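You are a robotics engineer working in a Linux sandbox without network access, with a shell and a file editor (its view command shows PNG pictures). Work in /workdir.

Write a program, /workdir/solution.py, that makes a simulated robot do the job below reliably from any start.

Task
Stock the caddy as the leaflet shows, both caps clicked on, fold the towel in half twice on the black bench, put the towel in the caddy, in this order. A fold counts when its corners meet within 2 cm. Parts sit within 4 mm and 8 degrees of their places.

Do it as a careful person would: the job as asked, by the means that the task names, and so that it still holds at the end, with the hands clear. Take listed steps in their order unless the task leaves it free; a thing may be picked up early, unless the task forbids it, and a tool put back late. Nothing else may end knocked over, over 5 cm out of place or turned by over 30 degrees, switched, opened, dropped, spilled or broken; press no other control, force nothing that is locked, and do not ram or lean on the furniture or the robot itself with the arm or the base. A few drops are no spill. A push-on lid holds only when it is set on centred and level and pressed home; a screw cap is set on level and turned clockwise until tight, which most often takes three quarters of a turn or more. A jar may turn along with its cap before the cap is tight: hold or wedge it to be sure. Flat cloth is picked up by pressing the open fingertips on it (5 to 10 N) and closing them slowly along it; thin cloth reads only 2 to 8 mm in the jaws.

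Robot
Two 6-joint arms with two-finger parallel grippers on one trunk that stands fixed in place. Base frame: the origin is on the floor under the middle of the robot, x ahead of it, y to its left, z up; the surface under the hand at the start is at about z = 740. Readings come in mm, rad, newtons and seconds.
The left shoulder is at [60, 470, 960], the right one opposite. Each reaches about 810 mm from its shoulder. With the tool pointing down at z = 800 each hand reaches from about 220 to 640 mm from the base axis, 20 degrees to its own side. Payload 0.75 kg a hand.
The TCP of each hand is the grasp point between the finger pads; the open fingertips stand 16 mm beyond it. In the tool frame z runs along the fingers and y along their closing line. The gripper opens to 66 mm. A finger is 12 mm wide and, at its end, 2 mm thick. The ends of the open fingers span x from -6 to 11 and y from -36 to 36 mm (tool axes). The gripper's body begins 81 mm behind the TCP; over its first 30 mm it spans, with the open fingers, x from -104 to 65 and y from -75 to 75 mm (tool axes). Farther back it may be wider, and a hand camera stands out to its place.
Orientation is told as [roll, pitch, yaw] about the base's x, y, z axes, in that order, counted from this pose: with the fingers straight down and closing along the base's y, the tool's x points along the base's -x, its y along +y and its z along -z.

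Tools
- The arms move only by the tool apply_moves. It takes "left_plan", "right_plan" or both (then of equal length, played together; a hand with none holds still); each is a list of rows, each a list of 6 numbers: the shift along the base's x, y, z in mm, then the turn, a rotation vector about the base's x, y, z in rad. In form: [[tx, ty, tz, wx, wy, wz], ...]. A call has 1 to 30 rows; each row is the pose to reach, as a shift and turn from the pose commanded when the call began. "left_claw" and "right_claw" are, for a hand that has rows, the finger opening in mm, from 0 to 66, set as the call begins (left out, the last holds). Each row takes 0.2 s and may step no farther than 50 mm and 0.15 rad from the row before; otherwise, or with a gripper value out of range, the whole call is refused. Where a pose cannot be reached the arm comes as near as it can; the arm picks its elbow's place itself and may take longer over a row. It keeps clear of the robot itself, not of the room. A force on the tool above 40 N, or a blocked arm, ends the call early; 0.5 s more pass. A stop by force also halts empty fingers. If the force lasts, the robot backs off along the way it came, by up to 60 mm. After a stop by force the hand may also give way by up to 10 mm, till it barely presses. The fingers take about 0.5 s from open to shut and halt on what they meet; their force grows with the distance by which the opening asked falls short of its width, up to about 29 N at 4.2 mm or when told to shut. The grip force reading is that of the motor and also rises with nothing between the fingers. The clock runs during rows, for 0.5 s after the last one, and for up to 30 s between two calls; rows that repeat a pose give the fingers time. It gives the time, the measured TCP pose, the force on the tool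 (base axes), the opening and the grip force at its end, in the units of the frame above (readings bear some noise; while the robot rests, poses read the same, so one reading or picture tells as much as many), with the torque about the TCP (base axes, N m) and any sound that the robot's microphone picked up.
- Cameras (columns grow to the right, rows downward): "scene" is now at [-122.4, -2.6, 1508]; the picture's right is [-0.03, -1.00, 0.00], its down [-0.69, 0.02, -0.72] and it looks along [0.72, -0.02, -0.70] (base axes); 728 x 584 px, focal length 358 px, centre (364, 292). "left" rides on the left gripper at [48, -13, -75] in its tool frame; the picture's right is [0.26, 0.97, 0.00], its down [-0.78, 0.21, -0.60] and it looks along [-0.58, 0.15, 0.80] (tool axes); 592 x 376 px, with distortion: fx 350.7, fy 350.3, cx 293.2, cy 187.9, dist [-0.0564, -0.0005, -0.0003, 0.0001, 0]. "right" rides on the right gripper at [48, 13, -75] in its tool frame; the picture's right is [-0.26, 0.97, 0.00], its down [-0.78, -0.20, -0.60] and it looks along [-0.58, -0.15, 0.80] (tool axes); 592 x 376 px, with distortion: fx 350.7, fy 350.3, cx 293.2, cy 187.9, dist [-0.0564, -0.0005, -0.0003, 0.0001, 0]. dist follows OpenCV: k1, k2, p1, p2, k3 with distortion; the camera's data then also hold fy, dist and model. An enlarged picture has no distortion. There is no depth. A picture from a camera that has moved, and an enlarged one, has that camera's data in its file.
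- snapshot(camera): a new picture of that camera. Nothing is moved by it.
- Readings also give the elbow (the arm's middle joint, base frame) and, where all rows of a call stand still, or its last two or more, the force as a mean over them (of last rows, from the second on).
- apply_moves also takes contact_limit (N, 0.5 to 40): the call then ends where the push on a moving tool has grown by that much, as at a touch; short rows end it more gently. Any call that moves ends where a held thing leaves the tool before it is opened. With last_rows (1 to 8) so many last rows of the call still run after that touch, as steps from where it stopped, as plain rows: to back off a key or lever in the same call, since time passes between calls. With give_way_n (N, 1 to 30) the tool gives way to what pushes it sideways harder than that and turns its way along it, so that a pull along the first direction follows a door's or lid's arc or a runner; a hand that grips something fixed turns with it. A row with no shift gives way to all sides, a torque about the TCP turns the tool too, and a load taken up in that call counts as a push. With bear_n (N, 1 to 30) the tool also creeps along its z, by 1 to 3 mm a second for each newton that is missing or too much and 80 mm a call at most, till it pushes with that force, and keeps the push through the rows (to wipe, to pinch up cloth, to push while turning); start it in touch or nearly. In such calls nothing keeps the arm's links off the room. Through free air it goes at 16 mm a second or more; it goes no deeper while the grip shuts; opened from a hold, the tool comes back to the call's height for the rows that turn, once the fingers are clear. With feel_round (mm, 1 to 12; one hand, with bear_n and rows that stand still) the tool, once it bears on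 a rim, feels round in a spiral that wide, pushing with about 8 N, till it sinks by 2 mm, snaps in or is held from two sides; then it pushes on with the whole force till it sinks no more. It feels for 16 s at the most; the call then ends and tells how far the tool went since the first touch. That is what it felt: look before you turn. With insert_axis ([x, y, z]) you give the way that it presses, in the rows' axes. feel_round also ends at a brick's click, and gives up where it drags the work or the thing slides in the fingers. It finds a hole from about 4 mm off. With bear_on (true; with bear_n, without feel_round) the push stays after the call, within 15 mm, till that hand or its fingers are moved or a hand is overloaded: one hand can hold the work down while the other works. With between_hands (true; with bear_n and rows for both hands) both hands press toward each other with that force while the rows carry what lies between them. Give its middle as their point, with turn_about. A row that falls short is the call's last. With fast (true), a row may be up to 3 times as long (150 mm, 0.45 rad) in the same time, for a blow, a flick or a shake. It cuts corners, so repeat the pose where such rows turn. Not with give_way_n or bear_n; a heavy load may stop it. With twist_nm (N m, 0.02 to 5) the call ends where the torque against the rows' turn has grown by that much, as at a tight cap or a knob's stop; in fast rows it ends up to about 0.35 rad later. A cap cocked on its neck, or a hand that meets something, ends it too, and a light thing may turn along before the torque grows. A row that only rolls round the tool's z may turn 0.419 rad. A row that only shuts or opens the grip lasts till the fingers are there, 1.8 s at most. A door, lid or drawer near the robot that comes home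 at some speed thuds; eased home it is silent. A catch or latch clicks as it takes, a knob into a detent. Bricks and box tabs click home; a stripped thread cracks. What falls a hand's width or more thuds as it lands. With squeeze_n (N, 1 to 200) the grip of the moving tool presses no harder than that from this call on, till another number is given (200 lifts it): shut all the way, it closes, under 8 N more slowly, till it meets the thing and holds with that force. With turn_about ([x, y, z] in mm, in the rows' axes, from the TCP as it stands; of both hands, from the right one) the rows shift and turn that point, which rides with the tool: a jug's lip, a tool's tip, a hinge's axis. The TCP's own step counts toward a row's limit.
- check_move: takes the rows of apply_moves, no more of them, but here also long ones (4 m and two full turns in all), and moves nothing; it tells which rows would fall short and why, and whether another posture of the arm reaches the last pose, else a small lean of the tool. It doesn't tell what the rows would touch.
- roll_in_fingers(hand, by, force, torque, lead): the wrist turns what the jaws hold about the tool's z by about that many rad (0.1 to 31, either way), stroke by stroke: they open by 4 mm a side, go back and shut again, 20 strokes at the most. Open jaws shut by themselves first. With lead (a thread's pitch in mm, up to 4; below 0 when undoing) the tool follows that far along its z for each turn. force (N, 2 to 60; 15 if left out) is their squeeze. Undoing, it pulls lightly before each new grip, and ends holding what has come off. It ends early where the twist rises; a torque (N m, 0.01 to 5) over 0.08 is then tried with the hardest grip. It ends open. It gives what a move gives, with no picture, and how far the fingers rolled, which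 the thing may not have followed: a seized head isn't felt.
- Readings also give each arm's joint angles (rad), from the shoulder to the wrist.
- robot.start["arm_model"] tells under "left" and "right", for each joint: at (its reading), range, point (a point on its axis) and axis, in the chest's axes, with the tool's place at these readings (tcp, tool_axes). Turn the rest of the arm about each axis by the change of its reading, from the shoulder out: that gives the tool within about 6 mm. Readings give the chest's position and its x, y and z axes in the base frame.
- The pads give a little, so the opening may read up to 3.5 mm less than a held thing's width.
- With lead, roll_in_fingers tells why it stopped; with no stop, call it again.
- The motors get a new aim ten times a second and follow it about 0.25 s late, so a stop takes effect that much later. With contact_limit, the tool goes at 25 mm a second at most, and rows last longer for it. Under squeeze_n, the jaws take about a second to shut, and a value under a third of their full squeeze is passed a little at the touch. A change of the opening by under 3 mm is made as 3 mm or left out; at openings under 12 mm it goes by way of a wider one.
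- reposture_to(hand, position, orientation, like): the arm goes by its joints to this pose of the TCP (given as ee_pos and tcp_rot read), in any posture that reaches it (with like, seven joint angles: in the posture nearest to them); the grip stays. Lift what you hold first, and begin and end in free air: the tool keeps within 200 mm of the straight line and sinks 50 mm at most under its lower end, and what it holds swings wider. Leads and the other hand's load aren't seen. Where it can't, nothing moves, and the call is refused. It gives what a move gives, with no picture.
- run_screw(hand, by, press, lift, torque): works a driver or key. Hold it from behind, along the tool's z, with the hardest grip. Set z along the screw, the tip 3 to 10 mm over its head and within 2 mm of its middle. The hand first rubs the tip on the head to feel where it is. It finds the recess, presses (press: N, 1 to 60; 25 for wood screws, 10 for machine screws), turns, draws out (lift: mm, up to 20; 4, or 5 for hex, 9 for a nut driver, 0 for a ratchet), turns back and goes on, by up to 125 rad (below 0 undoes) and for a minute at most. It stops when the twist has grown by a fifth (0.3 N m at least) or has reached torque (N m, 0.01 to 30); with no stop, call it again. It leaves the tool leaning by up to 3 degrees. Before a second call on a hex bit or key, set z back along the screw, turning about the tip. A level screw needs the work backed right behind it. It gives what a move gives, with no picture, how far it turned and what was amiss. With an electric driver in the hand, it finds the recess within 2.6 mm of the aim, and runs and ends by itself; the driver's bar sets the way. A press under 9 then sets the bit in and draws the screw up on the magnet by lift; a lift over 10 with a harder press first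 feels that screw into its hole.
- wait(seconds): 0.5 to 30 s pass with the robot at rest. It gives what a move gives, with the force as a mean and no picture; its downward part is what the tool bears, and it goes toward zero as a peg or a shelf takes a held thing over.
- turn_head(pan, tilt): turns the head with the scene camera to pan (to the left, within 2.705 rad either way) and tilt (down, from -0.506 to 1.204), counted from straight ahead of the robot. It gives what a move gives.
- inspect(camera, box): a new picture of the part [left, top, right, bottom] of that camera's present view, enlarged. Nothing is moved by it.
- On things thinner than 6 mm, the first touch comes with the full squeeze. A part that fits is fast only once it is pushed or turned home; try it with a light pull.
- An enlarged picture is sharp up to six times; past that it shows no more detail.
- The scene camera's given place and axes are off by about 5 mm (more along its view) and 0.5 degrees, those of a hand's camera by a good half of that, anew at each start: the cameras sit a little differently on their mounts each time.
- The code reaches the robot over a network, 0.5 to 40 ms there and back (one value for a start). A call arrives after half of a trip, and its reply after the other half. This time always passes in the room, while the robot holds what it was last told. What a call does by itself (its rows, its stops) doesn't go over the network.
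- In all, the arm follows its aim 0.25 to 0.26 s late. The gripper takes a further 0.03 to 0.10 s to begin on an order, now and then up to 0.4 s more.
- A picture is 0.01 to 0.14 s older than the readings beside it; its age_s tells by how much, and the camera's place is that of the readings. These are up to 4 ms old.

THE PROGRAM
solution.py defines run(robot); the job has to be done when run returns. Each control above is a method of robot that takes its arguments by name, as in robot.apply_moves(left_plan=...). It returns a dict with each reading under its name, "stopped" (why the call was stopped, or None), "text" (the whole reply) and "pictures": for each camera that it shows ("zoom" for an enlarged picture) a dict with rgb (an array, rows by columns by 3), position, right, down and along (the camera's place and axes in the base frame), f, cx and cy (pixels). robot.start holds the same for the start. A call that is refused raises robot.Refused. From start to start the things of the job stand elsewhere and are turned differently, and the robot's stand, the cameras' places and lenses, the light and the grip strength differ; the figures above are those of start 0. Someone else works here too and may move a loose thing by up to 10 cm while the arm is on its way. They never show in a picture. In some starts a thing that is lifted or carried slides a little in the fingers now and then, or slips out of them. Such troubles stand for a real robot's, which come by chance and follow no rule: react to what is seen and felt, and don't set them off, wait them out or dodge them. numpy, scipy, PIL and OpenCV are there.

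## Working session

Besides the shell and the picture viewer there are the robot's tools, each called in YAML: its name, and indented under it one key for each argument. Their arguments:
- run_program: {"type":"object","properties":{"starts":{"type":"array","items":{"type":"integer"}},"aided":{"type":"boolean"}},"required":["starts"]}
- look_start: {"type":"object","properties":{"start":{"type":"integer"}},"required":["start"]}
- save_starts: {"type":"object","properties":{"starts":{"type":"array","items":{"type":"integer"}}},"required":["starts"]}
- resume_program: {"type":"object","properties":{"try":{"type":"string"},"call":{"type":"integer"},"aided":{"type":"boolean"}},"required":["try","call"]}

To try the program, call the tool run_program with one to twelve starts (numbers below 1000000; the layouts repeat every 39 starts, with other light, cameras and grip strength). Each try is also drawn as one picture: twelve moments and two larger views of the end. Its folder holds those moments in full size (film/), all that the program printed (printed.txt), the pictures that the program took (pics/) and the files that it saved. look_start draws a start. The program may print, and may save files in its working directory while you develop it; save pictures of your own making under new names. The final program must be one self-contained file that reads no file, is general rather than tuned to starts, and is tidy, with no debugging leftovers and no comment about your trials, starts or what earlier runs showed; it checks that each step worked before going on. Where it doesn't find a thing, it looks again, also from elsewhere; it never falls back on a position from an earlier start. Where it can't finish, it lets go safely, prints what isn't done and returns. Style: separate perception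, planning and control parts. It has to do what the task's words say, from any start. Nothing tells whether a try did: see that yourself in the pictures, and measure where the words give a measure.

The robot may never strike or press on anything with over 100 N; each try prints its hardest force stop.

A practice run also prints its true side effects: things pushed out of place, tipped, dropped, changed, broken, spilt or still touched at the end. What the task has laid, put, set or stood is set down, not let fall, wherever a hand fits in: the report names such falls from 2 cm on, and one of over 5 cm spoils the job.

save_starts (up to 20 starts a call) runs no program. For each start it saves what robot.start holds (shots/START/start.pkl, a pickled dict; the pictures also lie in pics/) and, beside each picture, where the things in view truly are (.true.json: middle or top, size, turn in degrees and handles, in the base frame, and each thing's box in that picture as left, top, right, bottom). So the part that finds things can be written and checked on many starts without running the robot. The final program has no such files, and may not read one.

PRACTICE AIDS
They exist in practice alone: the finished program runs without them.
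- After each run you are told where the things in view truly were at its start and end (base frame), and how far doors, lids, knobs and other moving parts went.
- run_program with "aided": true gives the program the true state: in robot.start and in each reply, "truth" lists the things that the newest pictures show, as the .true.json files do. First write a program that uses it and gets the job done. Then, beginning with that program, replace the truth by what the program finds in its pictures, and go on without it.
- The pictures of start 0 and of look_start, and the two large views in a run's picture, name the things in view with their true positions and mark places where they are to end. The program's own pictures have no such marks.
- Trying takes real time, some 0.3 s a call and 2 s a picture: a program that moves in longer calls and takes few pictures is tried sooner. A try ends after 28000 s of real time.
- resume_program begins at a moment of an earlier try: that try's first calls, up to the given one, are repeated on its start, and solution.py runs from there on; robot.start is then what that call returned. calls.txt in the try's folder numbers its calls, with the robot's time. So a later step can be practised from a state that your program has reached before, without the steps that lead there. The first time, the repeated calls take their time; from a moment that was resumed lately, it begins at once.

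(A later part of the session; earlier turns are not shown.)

```bash
cd /workdir; cat src/dev.py src/k_kin.py src/m_plan.py src/p_ctl.py
```

```text
import json, pickle, time, os
_LOG = None
TRUTH = []
def dev_log(*a):
    global _LOG
    if _LOG is None: _LOG = open('log.txt', 'w')
    def f(x):
        if isinstance(x, (np.ndarray, float, np.floating)): return np.round(x, 1 if np.abs(x).max(initial=0) > 20 else 2).tolist()
        if isinstance(x, (list, tuple)): return [f(y) for y in x]
        return x
    print(*[f(x) for x in a], file=_LOG, flush=True)
def dev_call(rig, control, arguments, reply):
    rig.calls += 1
    if 'truth' in reply: TRUTH[:] = reply['truth']
    if 'left_ee_pos' in reply:
        extra = [l for l in reply['text'].split('\n') if not l.startswith(('left_', 'right_', 'chest', 'head', 'time', 'left j', 'right j', 'stops so'))]
        opts = {k: v for k, v in arguments.items() if not k.endswith('plan') and k not in ('like', 'position', 'orientation')}
        hs = [h for h in SIDES if h + '_plan' in arguments or arguments.get('hand') == h]
        dev_log(' #', rig.calls, reply['time_s'], control[:5], *[x for h in hs for x in (h[0].upper(), reply[h + '_ee_pos'], 'F', reply[h + '_force'], 'op', reply[h + '_opening'])], opts or '', extra or '')
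    for name, pic in reply.get('pictures', {}).items():
        os.makedirs('p', exist_ok=True)
        cv2.imwrite(f'p/{rig.calls:03d}_{name}.png', pic['rgb'][:, :, ::-1])
        d = {k: np.asarray(v).tolist() for k, v in pic.items() if k != 'rgb'}
        d['readings'] = {k: v for k, v in rig.readings.items() if k.startswith(('left_', 'right_'))}
        d['camera'] = arguments.get('camera'); d['truth'] = reply.get('truth')
        json.dump(d, open(f'p/{rig.calls:03d}_{name}.json', 'w'))
def truth(name, key=None): return [t for t in TRUTH if t['name'] == name and (key is None or key in t)]
def variant(n, tag):
    for i in range(999):
        try: os.makedirs(f'/tmp/var_{tag}/{i}'); return i % n
        except FileExistsError: pass
def dev_zoom(rig, pts):
    c = rig.robot.start['pictures'].get('scene') or rig.call('snapshot', camera='scene')['pictures']['scene']
    d = np.array(pts, float) - c['position']; z = d @ c['along']
    u = np.stack([c['cx'] + c['f'] * (d @ c['right']) / z, c['cy'] + c['f'] * (d @ c['down']) / z], -1)
    rig.call('inspect', camera='scene', box=[int(x) for x in (*np.maximum(u.min(0), 0), *np.minimum(u.max(0), (728, 584)))])

NAMES={'brush':'round brush','red tape':'red tape roll','blue tape':'blue tape roll','bag roll':'waste bag roll','cap':'peg cap'}
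def dev_near(kind,p):
    T=truth(NAMES[kind.name],'centre')
    if not T: return None,None
    t=min(T,key=lambda t:norm((np.array(t['centre'])-p)[:2])); return at_height(t['centre'],t['centre'][2]-t['size'][2]/2),t['tilt']
def dev_part(tag,arm,s,guess):
    f,tilt=dev_near(s.kind,s.foot)
    dev_log(tag,s.kind.name,s.foot,'d',s.foot-guess,'q',s.share,s.contrast,s.seen,'tilt',round(np.degrees(s.pose.tilt),1),*(('ERR',s.foot-f,tilt) if f is not None else ()))
def dev_held(arm,view,s):
    p=view.tool.inverse()@s.pose
    dev_log('held',s.kind.name,p.origin,'d',p.origin-arm.held.pose.origin,'dax',np.degrees(p.axes[:,2]-arm.held.pose.axes[:,2]),'q',s.share,s.contrast,s.seen,'true',*dev_near(s.kind,s.foot))
def dev_caddy(tag,s,guess=None):
    if s is None: return
    t=truth('caddy','top')
    dev_log(tag,s.foot,'yaw',round(np.degrees(heading(s.pose.axes[:,0])),1),'tilt',round(np.degrees(s.pose.tilt),1),'q',s.share,s.contrast,s.seen,*(('d',s.pose(THICK_PEG)-guess(THICK_PEG)) if guess else ()),*(('true',t[0]['top'],t[0]['yaw']) if t else ()))
def dev_true(seat):
    t=truth('caddy','top')
    if not t: return
    P=Pose(at_height(t[0]['top'],740),turn(np.radians(t[0]['yaw']+90)*UP)); f,tilt=dev_near(seat.kind,P(seat.foot))
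    if f is not None: dev_log('true miss',P.inverse()(f)-seat.foot,tilt)
def dev_leaflet(rig):
    dev_zoom(rig,[[700,-100,740],[700,-600,740],[850,-100,1020],[850,-600,1020]]); dev_log('LEAFLET',rig.calls)
def dev_corners():
    t=truth('towel'); return np.array(t[0]['own_corners']) if t else None
def dev_spread(C): return round(max(norm((a-b)[:2]) for a in C for b in C))
def dev_towel(t):
    dev_log('towel',t.middle,t.length,t.width,round(t.area/402/297,2),'corners',*[t.corner(a,b)[:2] for a,b in((-1,1),(-1,-1),(1,-1),(1,1))],'true',dev_corners())
def dev_hang(rig,arm,c):
    dev_zoom(rig,[c+[-120,170,0],c+[-120,-170,0],c+[200,170,300],c+[200,-170,300]])
    C=dev_corners()
    if C is not None: dev_log('hang',arm.opening,(C-arm.pose()[0]).round())
def dev_bench(rig): dev_zoom(rig,[[200,550,740],[200,-550,740],[800,550,800],[800,-550,800]]); dev_log('PICF',rig.calls)
def dev_variant():
    v=variant(len(VARS),'k'); dev_log('VARIANT',v); P.update(VARS[v]); dev_log('RES',*[x for k,x in VARS[v].items() if k not in B or B[k]!=x])
    for k,x in VARS[v].items():
        if '.' in k: setattr(globals()[k.split('.')[0]+'_PINCH'],k.split('.')[1],x)
def dev_rep(tag,rig,flip=False):
    H=dev_corners(); dev_log('PIC'+tag,rig.calls)
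    if H is not None: dev_log('RES',tag,dev_spread(H),((H-H[1])*(-1 if flip else 1))[[0,2,3],:2].round())
def dev_step(name,job):
    rig=job.rig; D=dev_corners()
    if name==LEAFLET[-1].name: t=job.stocker.towel; dev_log('RES stocked',round(rig.readings['time_s']),round(t.length),round(t.width))
    if 'first' in name and D is not None: dev_log('RES F1',(D[3]-D[0])[:2],(D[2]-D[1])[:2]); dev_log('PIC1',rig.calls)
    if 'second' in name: dev_rep('2',rig)
    if 'in the caddy' in name: dev_rep('3',rig,True)
# ======================================================================
# Planning
# ======================================================================

class Chain:
    """Kinematics of one arm, and how its soft joints trail their aim."""

    MOVING = [0, 1, 3, 4, 5, 6]

    def __init__(self, start, side):
        model = start["arm_model"][side]
        origin, axes = np.array(start["chest position"]), np.array(start["chest axes"])
        self.home = np.array(model["at"])[self.MOVING]
        self.limits = np.array(model["range"])[self.MOVING]
        self.points = np.array(model["point"])[self.MOVING] @ axes + origin
        self.axes = [unit(a) for a in np.array(model["axis"])[self.MOVING] @ axes]
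        self.tcp = np.array(model["tcp"]) @ axes + origin
        self.tool = turn(turn_of((np.array(model["tool_axes"]) @ axes).T))
        self.shoulder = self.points[1]
        self.hand_length = norm(self.tcp - self.points[4])
        self.length = norm(self.points[2] - self.shoulder) + norm(self.points[4] - self.points[2])

    def stretch(self, position, rotation):
        """How far the wrist is from the shoulder at this pose, as a share of the arm's length."""
        return norm(position - self.hand_length * rotation[:, 2] - self.shoulder) / self.length

    def least_lean(self, point):
        """How far the tool has to lean away from the shoulder to reach a point with ease."""
        leans, offset = np.arange(-0.3, 1.2, 0.02), point - self.shoulder
        wrist = np.hypot(norm(offset[:2]) - self.hand_length * np.sin(leans), offset[2] + self.hand_length * np.cos(leans))
        return min(leans[wrist < 0.95 * self.length], default=np.inf)

    def leaning(self, tips, yaw, tilt=np.eye(3), toward=None):
        """Tool axes at this yaw and tilt that lean no more than it takes to get the fingertips to a point.

        They lean toward the given heading, or else toward the yaw, which keeps both fingertips level.
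        """
        hinge = np.cross(along(yaw if toward is None else toward), UP)
        choices = [tilt @ turn(lean * hinge) @ tool_axes(yaw) for lean in np.arange(0, 1.0, 0.02)]
        return min(choices, key=lambda axes: max(0.955, self.stretch(tips - fingertip(axes), axes)))

    def reaching(self, tips, yaw):
        """Like leaning, but straight away from the shoulder, where the arm's readings err alike."""
        return self.leaning(tips, yaw, toward=self.outward(tips))

    def outward(self, point):
        return heading(point - self.shoulder)

    def forward(self, joints):
        """TCP, tool axes and Jacobian at these joint angles."""
        rot, shift, points, axes = np.eye(3), np.zeros(3), [], []
        for point, axis, angle in zip(self.points, self.axes, joints - self.home):
            points.append(rot @ point + shift)
            axes.append(rot @ axis)
            step = turn(axis * angle)
            shift = shift + rot @ (point - step @ point)
            rot = rot @ step
        tcp, axes = rot @ self.tcp + shift, np.array(axes)
        return tcp, rot @ self.tool, np.vstack([np.cross(axes, tcp - np.array(points)).T, axes.T])

    def inverse(self, position, rotation, joints):
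        """Joint angles for a pose, found from a nearby posture."""
        joints = np.array(joints, float)
        outward = position - self.hand_length * rotation[:, 2] - self.shoulder
        position = position - outward * max(0.0, 1 - 0.992 * self.length / norm(outward))
        for _ in range(25):
            tcp, axes, jacobian = self.forward(joints)
            error = np.r_[position - tcp, 200 * turn_of(rotation @ axes.T)]
            if np.abs(error).max() < 0.03:
                break
            jacobian[3:] *= 200
            step = np.linalg.solve(jacobian.T @ jacobian + 25 * np.eye(6), jacobian.T @ error)
            joints = np.clip(joints + step * min(1.0, 0.4 / np.abs(step).max()), *self.limits.T)
        return joints

    def trailing(self, position):
        """Per joint: its sag under gravity, and half the width of its friction band."""
        radius = norm((position - self.shoulder)[:2])
        sag = vec(0, 1.5 + 0.036 * radius, 9.5, 0, 1.5, 0)
        band = vec(4.5, 0.5 + 0.024 * radius, 8.5, 2.5, 2.0, 4.0)
        return sag / 1000, band / 1000


STAND_FRONT, STAND_TOP = 190.0, 835.0
FULL_STRETCH = 0.968


def fingertip(rotation):
    """From the TCP to the lowest point between the fingertips."""
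    return rotation @ vec(2.5 + 5.5 * np.clip(-6 * rotation[2, 0], -1, 1), 0, 16)


def hand_points(opening):
    """Points on the fingers, the gripper's body and the cameras, in the tool frame."""
    points = []
    for z in (16, 11, 5, -3, -13, -25, -40, -55, -70):
        back, front = np.interp(z, [-70, -55, 16], [-20, -30, -3]), np.interp(z, [-70, -55, -20, 16], [20, 27, 16, 8])
        for y in (opening / 2, opening / 2 + np.interp(z, [-42, 16], [25, 2])):
            points += [(x, side * y, z) for x in (back, (back + front) / 2, front) for side in (-1, 1)]
    points += [(x, y, -81) for x in (-40, -5, 30) for y in range(-75, 76, 25)]
    points += [(x, y, z) for x, z in ((52, -72), (62, -76), (66, -86), (52, -100), (38, -86)) for y in (-25, 0, 25)]
    points += [(x, y, -88) for x in (-104, -75) for y in (-21, 21)]
    return np.array(points, float)


def part_points(kind, foot):
    return foot + edge_ring(np.zeros(3), kind.solid.radius, 12)[:, :3]


class Obstacles:
    """What stands on the bench, as upright posts."""

    def __init__(self):
        self.posts = np.zeros((0, 4))

    def add(self, tops, radius):
        tops = np.reshape(tops, (-1, 3))
        self.posts = np.vstack([self.posts, np.c_[tops, np.full(len(tops), radius)]])

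    def add_part(self, kind, foot):
        for cloud in kind.solid.clouds:
            self.add(foot + cloud[:, 2].max() * UP, np.linalg.norm(cloud[:, :2], axis=1).max())

    def add_caddy(self, pose):
        self.add(pose(RIM_EDGES[::4, :3]), 6.0)
        self.add(pose([WELL, THICK_PEG, THIN_PEG]), 38.0)
        self.add(pose([at_height(THICK_PEG, 88), at_height(THIN_PEG, 110)]), 20.0)

    def add_towel(self, towel, near):
        spots = at_height(near, towel.top) + grid(64, 64, 0, step=4.0)
        self.add([spot for spot in spots if 2 < towel.depth(spot) < 36], 3.0)

    def shift(self, by):
        self.posts[:, :3] += by

    def clearance(self, points):
        """The least distance of these points from the posts and the robot's stand."""
        middle = points.mean(0)[:2]
        span = np.linalg.norm(points[:, :2] - middle, axis=1).max()
        posts = self.posts[np.linalg.norm(self.posts[:, :2] - middle, axis=1) < span + 70]
        points = points[points[:, 2] < STAND_TOP + 40]
        aside = np.linalg.norm(points[:, None, :2] - posts[:, :2], axis=2) - posts[:, 3]
        gaps = np.r_[np.c_[aside.ravel(), (points[:, None, 2] - posts[:, 2]).ravel()],
                     points[:, ::2] - [STAND_FRONT, STAND_TOP]]
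        return float(np.min(np.linalg.norm(np.maximum(gaps, 0), axis=1) + np.minimum(gaps.max(1), 0), initial=30.0))


class Grasp:
    """How the hand stands to a part that it takes; shift moves the grip off the part's middle."""

    def __init__(self, kind, yaw, lean, shift=0.0):
        self.kind, self.yaw, self.lean, self.shift = kind, yaw, lean, shift
        self.rotation = tool_axes(yaw, lean)
        self.opening = min(66.0, kind.width + 16)
        pad = self.rotation @ vec(2, 0, 9 if kind.solid.height < 30 else 4)
        self.offset = at_height(shift * along(yaw) - pad, kind.tips - fingertip(self.rotation)[2])
        self.near = max(20.0, kind.solid.height + 8 - kind.tips)
        self.hover = max(self.near + 15, 76 - kind.tips)

    def tcp(self, foot, rise=0.0):
        """The TCP at a part with this foot, drawn back along the fingers till it is higher by rise."""
        return foot + self.offset + rise * self.rotation[:, 2] / self.rotation[2, 2]

    def clearance(self, foot, obstacles):
        hand = hand_points(self.opening) @ self.rotation.T
        body = hand[hand @ self.rotation[:, 2] < -60] + self.offset
        return min(body[:, 2].min() - 6, obstacles.clearance(np.vstack([hand + self.tcp(foot, rise) for rise in (0, 15, 30, 50)])))

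    def stretch(self, chain, foot):
        return max(chain.stretch(self.tcp(foot, rise), self.rotation) for rise in (0, self.hover))


def plan_grasps(chain, kind, foot, obstacles, onward, shifts=(0.0,)):
    """Grasps that are in reach and clear, the best first; onward(lean) is a lean's cost for what follows."""
    outward, options = chain.outward(foot), []
    for lean in np.arange(-10, 28) * 0.04:
        for swing in np.radians(np.arange(-105, 106, 7.5)):
            for shift in shifts:
                cost = abs(lean) + onward(lean) + 0.2 * abs(swing) + 0.03 * abs(shift)
                options.append((cost, outward + swing, lean, shift))
    ranked, best = [], np.inf
    for cost, *shape in sorted(options):
        if cost >= best + 0.4 or cost == np.inf:
            break
        grasp = Grasp(kind, *shape)
        stretch = grasp.stretch(chain, foot)
        if stretch < FULL_STRETCH:
            clearance = grasp.clearance(foot, obstacles)
            if clearance > 2:
                cost += 0.006 * max(0.0, 14 - clearance) ** 2 + 8 * max(0.0, stretch - 0.95)
                ranked.append((cost, len(ranked), grasp))
                best = min(ranked)[0]
    return [grasp for _, _, grasp in sorted(ranked)]


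class Relay:
    """The spots on the towel where one hand can leave a part for the other."""

    def __init__(self, giver, taker, towel, obstacles):
        spots = [spot for spot in towel.middle + grid(200, 200, 0, step=12.0) if towel.depth(spot) > 50]
        self.spots = [spot for spot in spots if spot[0] > STAND_FRONT + 90
                      and obstacles.clearance(spot + edge_ring(20 * UP, 45, 10)[:, :3]) > 18]
        if not self.spots:
            raise Failure("there is no room on the towel to pass a part on")
        self.leans = np.array([[arm.chain.least_lean(arm.offset(spot) + 10 * UP) for spot in self.spots]
                               for arm in (giver, taker)]).clip(-1, 2)

    def costs(self, lean):
        giving, taking = self.leans
        return 10 * np.maximum(giving - lean, 0) + 1.3 * np.maximum(taking, 0) + 0.05 * np.maximum(giving - lean, taking)

    def cost(self, lean):
        return float(self.costs(lean).min())

    def spot(self, lean):
        return self.spots[int(np.argmin(self.costs(lean)))]


def plan_carry(kind, start, goal, obstacles):
    """The lowest level at which a part's foot gets from one place to another.

    start and goal each give the part's foot and the tool's Pose.
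    """
    (foot, tool), (end, end_tool) = start, goal
    hand = tool(hand_points(kind.width)) - foot
    swing = turn_of(end_tool.axes @ tool.axes.T)
    lowest = max(foot[2], end[2]) + 18
    for level in np.arange(lowest, BENCH + 140, 10.0):
        shares = np.linspace(0, 1, 2 + int(norm(end - foot) / 15))
        feet = [at_height(foot + share * (end - foot), level) for share in shares]
        if all(obstacles.clearance(np.vstack([part_points(kind, at), hand @ turn(share * swing).T + at])) > 10
               for at, share in zip(feet, shares)):
            return level
    return BENCH + 140


# ======================================================================
# Control
# ======================================================================

class Arm:
    """One arm's state: what it reads and what it was told."""

    def __init__(self, rig, side):
        self.rig, self.side = rig, side
        self.chain = Chain(rig.readings, side)
        self.aim = None
        self.aim_known = False
        self.offset = Offset()
        self.held = None
        self.sinking = []

    def read(self, name):
        return self.rig.readings[f"{self.side}_{name}"]

    @property
    def opening(self):
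        return self.read("opening")

    def pose(self):
        rotation = Rotation.from_euler("xyz", self.read("tcp_rot")).as_matrix() @ TOOL_DOWN
        return np.array(self.read("ee_pos"), float), rotation

    def joints(self):
        return self.chain.inverse(*self.pose(), np.array(self.read("joint angles"))[Chain.MOVING])

    def guess_aim(self, pushing=0.0):
        """Reckon the commanded pose anew, after the robot changed it by itself."""
        position = self.pose()[0]
        joints = self.joints() - self.chain.trailing(position)[0]
        position, rotation, _ = self.chain.forward(joints)
        self.aim, self.aim_known = (position - pushing * UP, rotation), False

    def aims_for(self, poses, push=1.0):
        """Commands that bring the tool through these poses despite sag and, by the share push, friction."""
        joints = self.joints()
        sag, band = self.chain.trailing(self.pose()[0])
        lag = joints - self.chain.inverse(*self.aim, joints)
        drag = np.clip((sag - lag) / band, -1, 1)
        rest = lag - (sag - band * drag)
        aims = []
        for position, rotation in poses:
            target = self.chain.inverse(position, rotation, joints)
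            drag = np.clip(drag + (target - joints) / 0.003, -1, 1)
            if self.aim_known:
                rest = rest * np.exp(-np.abs(target - joints) / 0.05)
            sag, band = self.chain.trailing(position)
            aims.append(self.chain.forward(target - (sag - push * band * drag) - rest)[:2])
            joints = target
        return aims


class Rig:
    """The robot's controls, in absolute poses."""

    def __init__(self, robot):
        self.robot, self.readings = robot, robot.start
        self.calls = 0  # dev
        self.arms = {side: Arm(self, side) for side in SIDES}
        self.left, self.right = self.arms["left"], self.arms["right"]
        for arm in self.arms.values():
            arm.guess_aim()

    def call(self, control, **arguments):
        reply = getattr(self.robot, control)(**arguments)
        if "left_ee_pos" in reply:
            self.readings = reply
        dev_call(self, control, arguments, reply)  # dev
        return reply

    def anchor(self, arm):
        """Make the commanded pose known again. The hand must be in free air."""
        if arm.aim_known:
            return
        position, rotation = arm.aim
        angles = Rotation.from_matrix(rotation @ TOOL_DOWN).as_euler("xyz")
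        try:
            reply = self.call("reposture_to", hand=arm.side, position=position.tolist(),
                              orientation=angles.tolist(), like=arm.read("joint angles"))
            arm.aim_known = not reply["stopped"]
        except self.robot.Refused:
            pass

    def can_reach(self, arm, poses):
        rows = [np.r_[position - arm.aim[0], turn_of(rotation @ arm.aim[1].T)].tolist() for position, rotation in poses]
        reply = self.call("check_move", **{f"{arm.side}_plan": rows})
        dev_log("check", reply["text"][:200])  # dev
        return "fall short" not in reply["text"]

    def send(self, aims, **options):
        """Play commanded poses, a list for each arm, in calls of 30 rows at the most."""
        count = len(next(iter(aims.values())))
        for first in range(0, count, 30):
            plans = {}
            for arm, poses in aims.items():
                plans[f"{arm.side}_plan"] = [
                    np.r_[position - arm.aim[0], turn_of(rotation @ arm.aim[1].T)].tolist()
                    for position, rotation in poses[first:first + 30]]
            reply = self.call("apply_moves", **plans, **options)
            for arm, poses in aims.items():
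                arm.aim = poses[min(first + 30, count) - 1]
                if reply["stopped"]:
                    arm.aim, arm.aim_known = arm.pose(), False
                elif "bear_n" in options or f"{arm.side} hand out of reach" in reply["text"]:
                    arm.guess_aim(options.get("bear_n", 0.0))
            if reply["stopped"] or not all(arm.aim is poses[min(first + 30, count) - 1] for arm, poses in aims.items()):
                break
        return reply

    def follow(self, paths, speed=150.0, **options):
        """Move one or both tools through waypoints, starting and ending gently."""
        routes = {arm: [arm.pose()] + list(path) for arm, path in paths.items()}
        lengths = np.max([[max(norm(b[0] - a[0]), 270 * norm(turn_of(b[1] @ a[1].T)), 1e-3)
                           for a, b in zip(route, route[1:])] for route in routes.values()], axis=0)
        marks = np.r_[0, np.cumsum(lengths)]
        stations, done = [], 0.0
        while done < marks[-1]:
            done = min(marks[-1], done + min(0.2 * speed, 8 + done, 4 + 0.5 * (marks[-1] - done)))
            stations.append(done)
        aims = {}
        for arm, route in routes.items():
            poses = []
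            for station in stations:
                i = min(np.searchsorted(marks, station) - 1, len(lengths) - 1)
                share, (p, r), (q, s) = (station - marks[i]) / lengths[i], route[i], route[i + 1]
                poses.append((p + share * (q - p), turn(share * turn_of(s @ r.T)) @ r))
            aims[arm] = arm.aims_for(poses)
        return self.send(split_long_steps(aims), **options)

    def travel(self, paths, speed=240.0, **options):
        """Follow waypoints through free air."""
        reply = self.follow(paths, speed, **options)
        if reply["stopped"]:
            raise Failure(f"a move was cut short ({reply['stopped']})")

    def move(self, arm, position, rotation=None, **options):
        rotation = arm.pose()[1] if rotation is None else rotation
        return self.follow({arm: [(position, rotation)]}, **options)

    def settle(self, targets, within=1.5, tries=4):
        """Nudge the tools till their readings are at the targets; tells the error left."""
        for attempt in range(tries + 1):
            errors = {arm: max(norm(p - arm.pose()[0]), 100 * norm(turn_of(r @ arm.pose()[1].T)))
                      for arm, (p, r) in targets.items()}
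            astray = {arm: [targets[arm]] for arm in targets if errors[arm] > within}
            if not astray or attempt == tries:
                break
            self.travel(astray)
        dev_log("settled", attempt, list(errors.values()))  # dev
        return max(errors.values())

    def relax(self, arm):
        """Take the push off the joints, so that the tool creeps no farther."""
        self.send(split_long_steps({arm: arm.aims_for([arm.pose()], push=0.0)}))

    def stay(self, arms, rows=1, **options):
        return self.send({arm: [arm.aim] * rows for arm in arms}, **options)

    def claw(self, arms, opening, rows=1, **options):
        return self.stay(arms, rows, **{f"{arm.side}_claw": float(opening) for arm in arms}, **options)


def split_long_steps(aims):
    """Put in rows wherever a step between commanded poses is too long for one row."""
    result = {arm: [] for arm in aims}
    last = {arm: arm.aim for arm in aims}
    for row in zip(*aims.values()):
        steps = {arm: (p - last[arm][0], turn_of(r @ last[arm][1].T)) for arm, (p, r) in zip(aims, row)}
        count = 1 + int(max(max(norm(shift) / 48, norm(w) / 0.14) for shift, w in steps.values()))
        for arm, (shift, w) in steps.items():
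            p, r = last[arm]
            result[arm] += [(p + shift * k / count, turn(w * k / count) @ r) for k in range(1, count + 1)]
            last[arm] = result[arm][-1]
    return result
```

```bash
cd /workdir; sed -n 1,300p src/q_parts.py
```

```text
DOWN = [0.0, 0.0, -1.0]
PARK = vec(340, 480, 1030)
HAND_SLACK = (0.04, 8, 6)


class Held:
    """A part in the jaws: its kind, its pose in the tool frame, and how much too high the arm read it."""

    def __init__(self, kind, pose, bias):
        self.kind, self.pose, self.bias = kind, pose, bias

    def tcp(self, foot, rotation):
        return foot - rotation @ self.pose.origin

    def upright(self, rotation):
        """These tool axes, tilted so that the part stands upright."""
        return turn_between(rotation @ self.pose.axes[:, 2], UP) @ rotation


class Hands:
    """Taking parts up and setting them down, guided by the hand cameras."""

    def __init__(self, rig, eyes):
        self.rig, self.eyes = rig, eyes

    def rise(self, arm, level):
        """Waypoints that lift the fingertips to a level, if they are below it."""
        position, rotation = arm.pose()
        short = level - (position + fingertip(rotation))[2]
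        if short <= 0:
            return []
        position = position + short * UP
        slack = max(0.0, arm.chain.stretch(position, rotation) - 0.96) * arm.chain.length
        return [(position - slack * along(arm.chain.outward(position)), rotation)]

    def park(self, *arms):
        paths = {arm: self.rise(arm, BENCH + 125) + [(PARK * [1, SIDES[arm.side], 1], TOOL_DOWN)] for arm in arms}
        for arm, path in paths.items():
            if norm(arm.pose()[0] - path[-1][0]) > 25:
                self.rig.travel({arm: path})
            self.rig.anchor(arm)

    def go_over(self, arm, position, rotation, level, **options):
        """Go to a pose from above, the fingertips at this level or higher on the way."""
        over = at_height(position, max(position[2], level - fingertip(rotation)[2]))
        self.rig.travel({arm: self.rise(arm, level) + [(over, rotation), (position, rotation)]}, **options)

    def choose(self, arm, grasps, foot):
        """The first grasp that the robot can take up without meeting itself."""
        for grasp in grasps[:12]:
            poses = [(grasp.tcp(foot, rise), grasp.rotation) for rise in (grasp.hover, 0)]
            if foot[0] > STAND_FRONT + 130 or self.rig.can_reach(arm, poses):
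                return grasp
        raise Failure("there is no clear way to grip it")

    def look(self, arm, bare):
        """The hand camera's view; for a part on the bare bench, without the towel, which may hide some of it."""
        view = self.eyes.hand(arm)
        if bare:
            hide_towel(view)
        return view

    def sight(self, arm, kind, foot, bare):
        sighting = fit_part(self.look(arm, bare), kind, Pose(foot), (20, 20, 4), HAND_SLACK)
        dev_part("sight", arm, sighting, foot)  # dev
        if not sighting.sure:
            raise Failure(f"the {kind.name} is not where it was")
        return sighting.foot

    def find_below(self, arm, kind, foot, bare):
        """The foot of the part nearest to where it is expected."""
        view = self.look(arm, bare)
        guesses = [foot] + [other.foot for other in find_parts(view, kind, lambda point: foot[2])]
        for guess in sorted(guesses, key=lambda guess: norm(guess - foot)):
            sighting = fit_part(view, kind, Pose(guess), (24, 24, 4), HAND_SLACK)
            dev_part("below", arm, sighting, foot)  # dev
            if sighting.sure and norm(sighting.foot - foot) < 130:
                return at_height(sighting.foot, foot[2] + np.clip(sighting.foot[2] - foot[2], -3, 3))
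        raise Failure(f"the {kind.name} is not where it was")

    def reach_for(self, arm, part, plan, level):
        """Bring the open hand to rest just over a part, following it if it is moved."""
        kind, seen, foot = part.kind, part.foot, arm.offset(part.foot)
        for _ in range(5):
            planned = foot
            grasp = self.choose(arm, plan(seen, foot), foot)
            dev_log("grasp", arm.side, kind.name, seen, "yaw", grasp.yaw, "lean", grasp.lean, "shift", grasp.shift)  # dev
            self.go_over(arm, grasp.tcp(foot, grasp.hover), grasp.rotation, level, **{f"{arm.side}_claw": grasp.opening})
            foot = self.find_below(arm, kind, foot, part.on_bench)
            for _ in range(6):
                if norm(foot - planned) > 32 or grasp.stretch(arm.chain, foot) > FULL_STRETCH + 0.002:
                    break
                self.rig.travel({arm: [(grasp.tcp(foot, grasp.near), grasp.rotation)]}, 120)
                self.rig.settle({arm: (grasp.tcp(foot, grasp.near), grasp.rotation)}, 2.5, 2)
                before, foot = foot, self.find_below(arm, kind, foot, part.on_bench)
                if norm((foot - before)[:2]) < 3.5:
                    return grasp, foot
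            if norm(foot - planned) > 32:
                seen = seen + (foot - planned) * [1, 1, 0]
        raise Failure(f"the {kind.name} does not keep still")

    def grip(self, arm, part, plan, level):
        """Shut the fingers on a part; plan(foot as seen, foot as read) gives the grasps to choose from."""
        kind = part.kind
        grasp, foot = self.reach_for(arm, part, plan, level)
        for _ in range(3):
            self.rig.travel({arm: [(grasp.tcp(foot), grasp.rotation)]}, 80)
            self.rig.settle({arm: (grasp.tcp(foot), grasp.rotation)}, 2.0, 1)
            self.rig.relax(arm)
            foot = self.sight(arm, kind, foot, part.on_bench)
            miss = grasp.tcp(foot) - arm.pose()[0]
            dev_log("miss", miss)  # dev
            if norm(miss) > 14:
                raise Failure(f"the {kind.name} moved away from the fingers")
            if norm(miss[:2]) < 3 and abs(miss[2]) < 2:
                break
        if abs(grasp.lean) < 0.35 and part.by_scene:
            arm.offset.learn(part.foot, foot)
        self.rig.claw([arm], 0, squeeze_n=200)
        if not -9 < arm.opening - kind.width < 4:
            self.rig.claw([arm], grasp.opening)
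            raise Failure(f"the fingers did not close on the {kind.name}")
        in_hand = Pose(*arm.pose()).inverse() @ Pose(foot)
        arm.held = Held(kind, in_hand.shifted([0, -in_hand(kind.tips * UP)[1], 0]), foot[2] - part.foot[2])
        return grasp

    def check_hold(self, arm, view):
        """See how the part now sits in the jaws."""
        held = arm.held
        if arm.opening < held.kind.width - 12:
            raise Failure(f"the {held.kind.name} slipped from the fingers")
        sighting = fit_part(view, held.kind, view.tool @ held.pose, (8, 2, 10), (0.06, 4, 4))
        dev_held(arm, view, sighting)  # dev
        if sighting.sure:
            held.pose = view.tool.inverse() @ sighting.pose
        return view.tool @ held.pose

    def carry(self, arm, goal, rotation, obstacles):
        """Lift the held part and carry it, as low as may be, to over a goal."""
        held, tool = arm.held, Pose(*arm.pose())
        foot = tool(held.pose.origin)
        level = plan_carry(held.kind, (foot, tool), (goal, Pose(held.tcp(goal, rotation), rotation)), obstacles)
        dev_log("carry at", level - BENCH)  # dev
        self.rig.travel({arm: [(held.tcp(at_height(foot, level), tool.axes), tool.axes),
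                               (held.tcp(at_height(goal, level), rotation), rotation)]}, 180)

    def set_down(self, arm, spot, rotation):
        """Stand the held part on the spot below, without pressing on it, and let go; gives where it stands."""
        held = arm.held
        self.check_hold(arm, self.eyes.hand(arm))
        if (Pose(*arm.pose()) @ held.pose).tilt > 0.12:
            rotation = held.upright(rotation)
        level = spot[2] + held.bias + np.median([1.0] + arm.sinking)
        for rise, speed in ((held.kind.gap + 7, 100), (held.kind.gap, 40)):
            self.rig.travel({arm: [(held.tcp(at_height(spot, level + rise), rotation), rotation)]}, speed)
        self.rig.relax(arm)
        dev_log("drop from", dev_near(held.kind, spot), arm.sinking)  # dev
        stood = self.let_go(arm)
        if stood is not None:
            arm.sinking.append(stood[2] - spot[2] - held.bias)
        return stood

    def let_go(self, arm, skew=np.eye(3)):
        """Open the fingers, centre them about the part and draw them off it; gives where it stands."""
        held, arm.held = arm.held, None
        kind = held.kind
        position, rotation = arm.pose()
        guess = Pose(position + skew @ rotation @ held.pose.origin)
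        self.rig.claw([arm], min(66, kind.width + 16))
        view = self.eyes.hand(arm, skew)
        sighting = fit_part(view, kind, guess, (8, 8, 6), HAND_SLACK)
        dev_part("let go", arm, sighting, guess.origin)  # dev
        foot = sighting.foot if sighting.sure else guess.origin
        position = view.tool.origin + view.tool.axes[:, 1] * view.tool.inverse()(foot + kind.tips * UP)[1]
        back = rotation[:, 2] / rotation[2, 2] * 0.5 + UP * 0.5
        clear = foot[2] + kind.solid.height + 12 - (position + fingertip(rotation))[2]
        self.rig.travel({arm: [(position + 2 * UP, rotation), (position + max(clear, 15) * back, rotation)]}, 80)
        self.rig.anchor(arm)
        return foot if sighting.sure else None


class Stocker:
    """Fills the caddy's seats."""

    def __init__(self, rig, eyes, hands):
        self.rig, self.eyes, self.hands = rig, eyes, hands
        self.filled, self.tried, self.clicked = [], set(), set()
        self.caddy = self.towel = self.arm = self.helper = None
        self.parts = []
        self.skew = None
        self.caddy_read = self.caddy_then = None

    # ---- looking over the bench

    def bench_view(self):
        return self.eyes.scene(vec(STAND_FRONT, -600, BENCH), vec(860, 600, BENCH + 60))

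    def find_caddy(self, view):
        """The caddy's pose as the scene camera sees it."""
        guesses = guess_caddy(view)
        if guesses:
            close = self.eyes.around(guesses[0](38 * along(0)), 190, 100)
            guesses += [self.caddy] * (self.caddy is not None)
            best = max((fit_caddy(close, self.filled, guess, THICK_PEG / 4, 24, (0.002, 0.06, 10, 0.1))
                        for guess in guesses), key=lambda sighting: sighting.quality, default=None)
            dev_caddy("scene caddy", best)  # dev
            if best and best.quality > 0.5:
                return best.pose
        raise Failure("the caddy is not to be seen")

    def ground(self, point):
        """The height that a part at this point stands on; None where no part can be."""
        x, y, _ = self.caddy.inverse()(point)
        if min(arm.chain.least_lean(point) for arm in self.rig.arms.values()) > 1.15 or point[0] < STAND_FRONT:
            return None
        if abs(x) < TRAY_HALF[0] and abs(y) < TRAY_HALF[1]:
            return BENCH + TRAY_FLOOR
        if 0 < x < 200 and abs(y) < 108:
            return BENCH + RIM
        if x > 270 and abs(y) < 300:
            return None
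        return self.towel.top if self.towel.depth(point) > 20 else BENCH

    def hide_filled(self, view, caddy):
        for seat in self.filled:
            hide_part(view, seat.kind, Pose(caddy(seat.foot)))

    def survey(self):
        """Find the caddy, the towel and the loose parts."""
        self.hands.park(*self.rig.arms.values())
        view = self.bench_view()
        self.towel, self.caddy = Towel(view), self.find_caddy(view)
        self.arm, self.helper = sorted(self.rig.arms.values(), key=lambda arm: norm(arm.chain.shoulder - self.caddy.origin))
        self.hide_filled(view, self.caddy)
        wanted = [seat.kind for seat in LEAFLET if seat not in self.filled]
        self.candidates = {kind: find_parts(view, kind, self.ground) for kind in set(wanted)}
        self.parts = [part for kind, found in self.candidates.items() for part in found[:wanted.count(kind)]]
        dev_log("survey", *[x for p in self.parts for x in (p.kind.name, p.foot, p.quality)])  # dev

    def pick_out(self, kind):
        """The part of this kind to take next, seen from close; and that view."""
        likely = sorted((part for part in self.parts if part.kind is kind), key=lambda part: self.arm.chain.least_lean(part.foot))
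        for rough in likely + [other for other in self.candidates[kind][:5] if other not in likely]:
            view = self.eyes.around(rough.foot, 85)
            part = fit_part(view, kind, rough.pose, (10, 10, 0), (0.01, 8, 0.1))
            dev_part("scene", None, part, rough.foot)  # dev
            if not part.sure and -30 < self.towel.depth(part.foot) < 25:
                bare = copy.deepcopy(view)
                hide_towel(bare)
                part = fit_part(bare, kind, rough.pose, (10, 10, 0), (0.01, 8, 0.1))
                dev_part("scene, bare", None, part, rough.foot)  # dev
            if part.sure or part.quality > 0.35:
                self.parts = [other for other in self.parts if other is not rough]
                return part, view
        part = self.search(kind)
        return part, self.eyes.around(part.foot, 85)

    def search(self, kind):
        """Look over the bench for a part with the hand cameras."""
        for arm in (self.helper, self.arm):
            for x, y in ((270, 420), (290, 190), (470, 420), (450, 170), (600, 330)):
                position = vec(x, y * SIDES[arm.side], BENCH + 230)
                rotation = tool_axes(arm.chain.outward(position), max(0.0, arm.chain.least_lean(position)))
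                self.hands.go_over(arm, position, rotation, BENCH + 200, **{f"{arm.side}_claw": 66.0})
                view = self.eyes.hand(arm)
                self.hide_filled(view, self.caddy_by_arm())
                for part in find_parts(view, kind, self.ground):
                    dev_part("search", arm, part, part.foot)  # dev
                    if part.quality > 0.5:
                        self.hands.park(arm)
                        part.pose, part.by_scene = part.pose.shifted(part.foot - arm.offset(part.foot)), False
                        return part
            self.hands.park(arm)
        raise Failure(f"the {kind.name} is not to be seen")

    def obstacles(self):
        obstacles = Obstacles()
        obstacles.add_caddy(self.caddy)
        for part in self.parts:
            obstacles.add_part(part.kind, part.foot)
        return obstacles

    def planner(self, arm, kind, onward, towel, shifts=(0.0,)):
        def plan(seen, foot):
            obstacles = self.obstacles()
            if seen[2] < towel.top - 3:
                obstacles.add_towel(towel, seen)
            obstacles.shift(foot - seen)
            return plan_grasps(arm.chain, kind, foot, obstacles, onward, shifts)
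        return plan

    # ---- bringing a part within reach

    def is_covered(self, part, view):
        """Whether the towel's edge lies on a part."""
        if not part.on_bench or part.kind.solid.height > 30 or self.towel.depth(part.foot) < -45:
            return False
        top = part.foot + edge_ring(part.kind.solid.height * UP, part.kind.solid.radius - 4, 36)[:, :3]
        return view.sample(towel_tint(view), view.project(top)[:, None]).sum() > 1.5
```

```bash
cd /workdir; sed -n 300,520p src/q_parts.py
```

```text
    def uncover(self, part, view):
        """Draw a part out from under the towel's edge."""
        arm = min(self.rig.arms.values(), key=lambda arm: arm.chain.least_lean(part.foot))
        edge = Towel(view, base=part.foot[2] + part.kind.solid.height)
        plan = self.planner(arm, part.kind, lambda lean: 0.0, edge, (0, -7, 7, -12, 12, -16, 16, -20, 20))
        obstacles, solid = self.obstacles(), part.kind.solid
        ways = [along(angle) for angle in np.radians(np.arange(0, 360, 15))]
        way = max(ways, key=lambda way: min(-self.towel.depth(part.foot + 55 * way) - solid.radius,
                                            obstacles.clearance(part_points(part.kind, part.foot + 55 * way))))
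        free = min(ways, key=lambda way: edge.depth(part.foot + solid.radius * way))
        grasp, foot = self.hands.reach_for(arm, part, plan, BENCH + 76)
        over = foot + (7 if solid.core else 10) * free + (solid.height + 10) * UP - fingertip(grasp.rotation)
        down = over - (20 if solid.core else 14) * UP
        self.rig.travel({arm: [(over + 8 * UP, grasp.rotation)]}, 60, **{f"{arm.side}_claw": 0.0})
        self.rig.settle({arm: (over, grasp.rotation)})
        self.rig.travel({arm: [(down, grasp.rotation), (down + (55 + solid.core / 2) * way, grasp.rotation)]}, 40)
        self.hands.park(arm)

    def pass_on(self, part):
        """The far hand stands the part on the towel, where the other one can take it."""
        arm = self.helper
        onward = Relay(arm, self.arm, self.towel, self.obstacles()).cost
        grasp = self.hands.grip(arm, part, self.planner(arm, part.kind, onward, self.towel), BENCH + 76)
        relay = Relay(arm, self.arm, self.towel, self.obstacles())
        spot = relay.spot(grasp.lean)
        goal = at_height(arm.offset(spot), spot[2])
        rotation = tool_axes(arm.chain.outward(goal), grasp.lean)
        dev_log("relay", goal, "lean", grasp.lean)  # dev
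        self.hands.carry(arm, goal, rotation, self.obstacles())
        stood = self.hands.set_down(arm, goal, rotation)
        self.hands.park(arm)
        if stood is not None and abs(grasp.lean) < 0.35:
            seen = fit_part(self.eyes.around(spot, 85), part.kind, Pose(spot), (24, 24, 0), (0.01, 8, 0.1))
            dev_part("scene", None, seen, spot)  # dev
            if seen.sure:
                arm.offset.learn(seen.foot, stood)

    # ---- putting a part on its seat

    def inspect(self):
        """Look at the caddy with the empty hand, to learn how that hand is turned and where it reads the caddy."""
        arm = self.arm
        guess = self.caddy_by_arm()
        for back, height in ((70, 148), (45, 175), (100, 165)):
            position = guess(at_height(THICK_PEG - [back, 0, 0], height))
            rotation = tool_axes(arm.chain.outward(position), max(0.1, arm.chain.least_lean(position)))
            self.hands.go_over(arm, position, rotation, BENCH + 125, **{f"{arm.side}_claw": 66.0})
            view = self.eyes.hand(arm)
            sighting = refit_caddy(view, self.filled, guess)
            dev_caddy("hand caddy", sighting, guess)  # dev
            if sighting.share > 0.72:
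                break
        else:
            raise Failure("the hand camera does not make out the caddy")
        self.skew = turn(heading(self.caddy.axes[:, 0]) * UP) @ sighting.pose.axes.T
        self.caddy_read, self.caddy_then = sighting.pose.turned(self.skew, view.tool.origin), self.caddy
        arm.offset.learn(self.caddy.origin, self.caddy_read.origin)
        dev_log("skew", np.degrees(turn_of(self.skew)), "caddy", self.caddy_read.origin)  # dev
        self.hands.park(arm)

    def track_caddy(self):
        """Follow the caddy with the scene camera, past the hand."""
        view = self.eyes.around(self.caddy(38 * along(0)), 230, 100)
        for span in (12, 110):
            sighting = fit_caddy(view, self.filled, self.caddy, THICK_PEG / 4, span, (0.002, 0.05, 10, 0.1))
            dev_caddy("track", sighting)  # dev
            if sighting.share > 0.58 and sighting.contrast > 0.65:
                self.caddy = sighting.pose
                return

    def caddy_by_arm(self):
        """The caddy's pose in the stocking arm's readings."""
        if self.caddy_read is None:
            return Pose(self.arm.offset(self.caddy.origin), self.caddy.axes)
        shift = self.caddy(THICK_PEG) - self.caddy_then(THICK_PEG)
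        swing = wrap(heading(self.caddy.axes[:, 0]) - heading(self.caddy_then.axes[:, 0]))
        if norm(shift[:2]) < 2 and abs(swing) < 0.015:
            return self.caddy_read
        return self.caddy_read.turned(turn(swing * UP), self.caddy_read(THICK_PEG)).shifted(shift * [1, 1, 0])

    def aim_at(self, seat, caddy, height, rotation):
        """The pose, as the arm reads it, that holds the part upright at this height over its seat."""
        rotation = self.arm.held.upright(rotation)
        return self.arm.held.tcp(caddy(at_height(seat.foot, height)), rotation), self.skew.T @ rotation

    def line_up(self, seat, rotation):
        """Bring the held part over its seat by the hand camera; gives the caddy's pose."""
        arm, caddy = self.arm, self.caddy_by_arm()
        for attempt in range(4):
            target = self.aim_at(seat, caddy, seat.top + 7, rotation)
            self.rig.travel({arm: [target]}, 100)
            self.rig.settle({arm: target}, 1.0, 3)
            view = self.eyes.hand(arm, self.skew)
            part = self.hands.check_hold(arm, view)
            hide_part(view, seat.kind, part)
            sighting = fit_caddy(view, self.filled, caddy, at_height(seat.foot, seat.top), 8, (0.004, 0.02, 4, 1.5))
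            dev_caddy("above", sighting, caddy)  # dev
            if sighting.share > 0.72:
                caddy = sighting.pose
            miss = caddy.inverse()(part.origin) - seat.foot
            dev_log("line up miss", miss, "tilt", np.degrees(part.tilt)); dev_true(seat)  # dev
            if norm(miss[:2]) < 1.3 and part.tilt < 0.04:
                break
        return caddy

    def lower(self, seat, caddy, rotation):
        """Slide the part down onto its seat, feeling for the way where it catches; tells whether it got there."""
        arm = self.arm
        for height in sorted({max(seat.foot[2] - 1, seat.top - depth) for depth in (9, 17, 99)}, reverse=True):
            position, axes = self.aim_at(seat, caddy, height, rotation)
            if position[2] > arm.pose()[0][2]:
                continue
            self.rig.move(arm, position, axes, speed=50)
            lag = arm.pose()[0] - position
            dev_log("lower", height, "lag", lag)  # dev
            if lag[2] > 5.5:
                before = arm.pose()[0]
                self.rig.stay([arm], 4, bear_n=8, insert_axis=DOWN, feel_round=5)
                if before[2] - arm.pose()[0][2] < 1.5:
                    return False
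                caddy = caddy.shifted((arm.pose()[0] - position) * [1, 1, 0])
        return True

    def click_on(self, seat, caddy, rotation):
        """Set a cap on its stud and press it home; tells whether it clicked."""
        said = self.rig.move(self.arm, *self.aim_at(seat, caddy, seat.top, rotation), speed=40)["text"]
        for force, width in ((16, 5), (24, 4)):
            if "snap" not in said:
                height = self.arm.pose()[0][2]
                said = self.rig.stay([self.arm], 4, bear_n=force, insert_axis=DOWN, feel_round=width)["text"]
                if self.arm.pose()[0][2] > height - 2:
                    break
        if "snap" in said:
            self.clicked.add(seat)
        return seat in self.clicked

    def press_home(self, seat):
        """Press a cap that lies on its stud with the shut fingers."""
        arm = self.arm
        top = self.caddy_by_arm()(seat.foot + CAP.solid.height * UP)
        rotation = tool_axes(arm.chain.outward(top), max(0.0, arm.chain.least_lean(top + 30 * UP)))
        over = top - fingertip(rotation) + 10 * UP
        self.hands.go_over(arm, over, rotation, BENCH + 135, **{f"{arm.side}_claw": 0.0})
        self.rig.settle({arm: (over, rotation)})
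        self.rig.stay([arm], 12, bear_n=22, insert_axis=DOWN)
        self.hands.park(arm)

    def put_in(self, seat, part):
        arm = self.arm
        place = self.caddy(at_height(seat.foot, seat.top + 15))
        least = max(arm.chain.least_lean(place), arm.chain.least_lean(self.caddy(seat.foot) + 15 * UP)) + 0.06
        plan = self.planner(arm, seat.kind, lambda lean: 0.0 if lean >= least else np.inf, self.towel)
        grasp = self.hands.grip(arm, part, plan, BENCH + (76 if part.foot[1] * SIDES[arm.side] < 150 else 125))
        rotation = tool_axes(arm.chain.outward(place), grasp.lean)
        before = self.caddy_by_arm()(at_height(seat.foot - [85, 0, 0], RIM))
        self.hands.carry(arm, before, rotation, self.obstacles())
        self.hands.check_hold(arm, self.eyes.hand(arm))
        self.track_caddy()
        before = self.caddy_by_arm()(at_height(seat.foot - [70, 0, 0], seat.top + 16))
        self.rig.travel({arm: [(arm.held.tcp(before, rotation), rotation),
                               self.aim_at(seat, self.caddy_by_arm(), seat.top + 16, rotation)]}, 150)
        self.tried.add(seat)
        for _ in range(3):
            if (self.click_on if seat.kind is CAP else self.lower)(seat, self.line_up(seat, rotation), rotation):
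                break
            position, axes = arm.pose()
            self.rig.travel({arm: [(at_height(position, self.aim_at(seat, self.caddy_by_arm(), seat.top + 16, rotation)[0][2]), axes)]}, 60)
            self.rig.anchor(arm)
            self.track_caddy()
        else:
            raise Failure(f"the {seat.kind.name} does not go on")
        self.hands.let_go(arm, self.skew)
        dev_true(seat)  # dev

    def is_seated(self, seat):
        foot = self.caddy(seat.foot)
        sighting = fit_part(self.eyes.around(foot, 70, 80), seat.kind, Pose(foot), (2, 2, 10), (0.03, 1.5, 4))
        miss = sighting.foot - foot
        dev_log("seated", seat.kind.name[:3], miss, np.degrees(sighting.pose.tilt), sighting.share, sighting.contrast)  # dev
        return sighting.quality > 0.2 and norm(miss[:2]) < 6 and abs(miss[2]) < 6

    def put_aside(self, arm):
        """Stand a part that is still held where it can be taken again."""
        if arm.held is None or arm.opening < arm.held.kind.width - 12:
            arm.held = None
            return
        position, rotation = arm.pose()
        lean = float(np.arccos(-rotation[2, 2]))
        if arm is self.arm and norm((position - self.caddy(THICK_PEG))[:2]) < 160:
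            spot = self.caddy(vec(20, 0, TRAY_FLOOR))
            self.caddy_read = None
        else:
            spot = Relay(arm, self.arm, self.towel, self.obstacles()).spot(lean)
        goal = at_height(arm.offset(spot), spot[2])
        rotation = tool_axes(arm.chain.outward(goal), lean)
        self.hands.carry(arm, goal, rotation, self.obstacles())
        self.hands.set_down(arm, goal, rotation)

    def advance(self, seat):
        """One step toward filling a seat."""
        self.survey()
        if self.caddy_read is None:
            self.inspect()
        if seat in self.tried and self.is_seated(seat):
            if seat.kind is CAP and seat not in self.clicked:
                self.press_home(seat)
                self.clicked.add(seat)
            else:
                self.filled.append(seat)
            return
        self.clicked.discard(seat)
        part, view = self.pick_out(seat.kind)
        if self.is_covered(part, view):
            self.uncover(part, view)
        elif self.arm.chain.least_lean(part.foot + 10 * UP) > 0.55:
            self.pass_on(part)
        else:
            self.put_in(seat, part)
```

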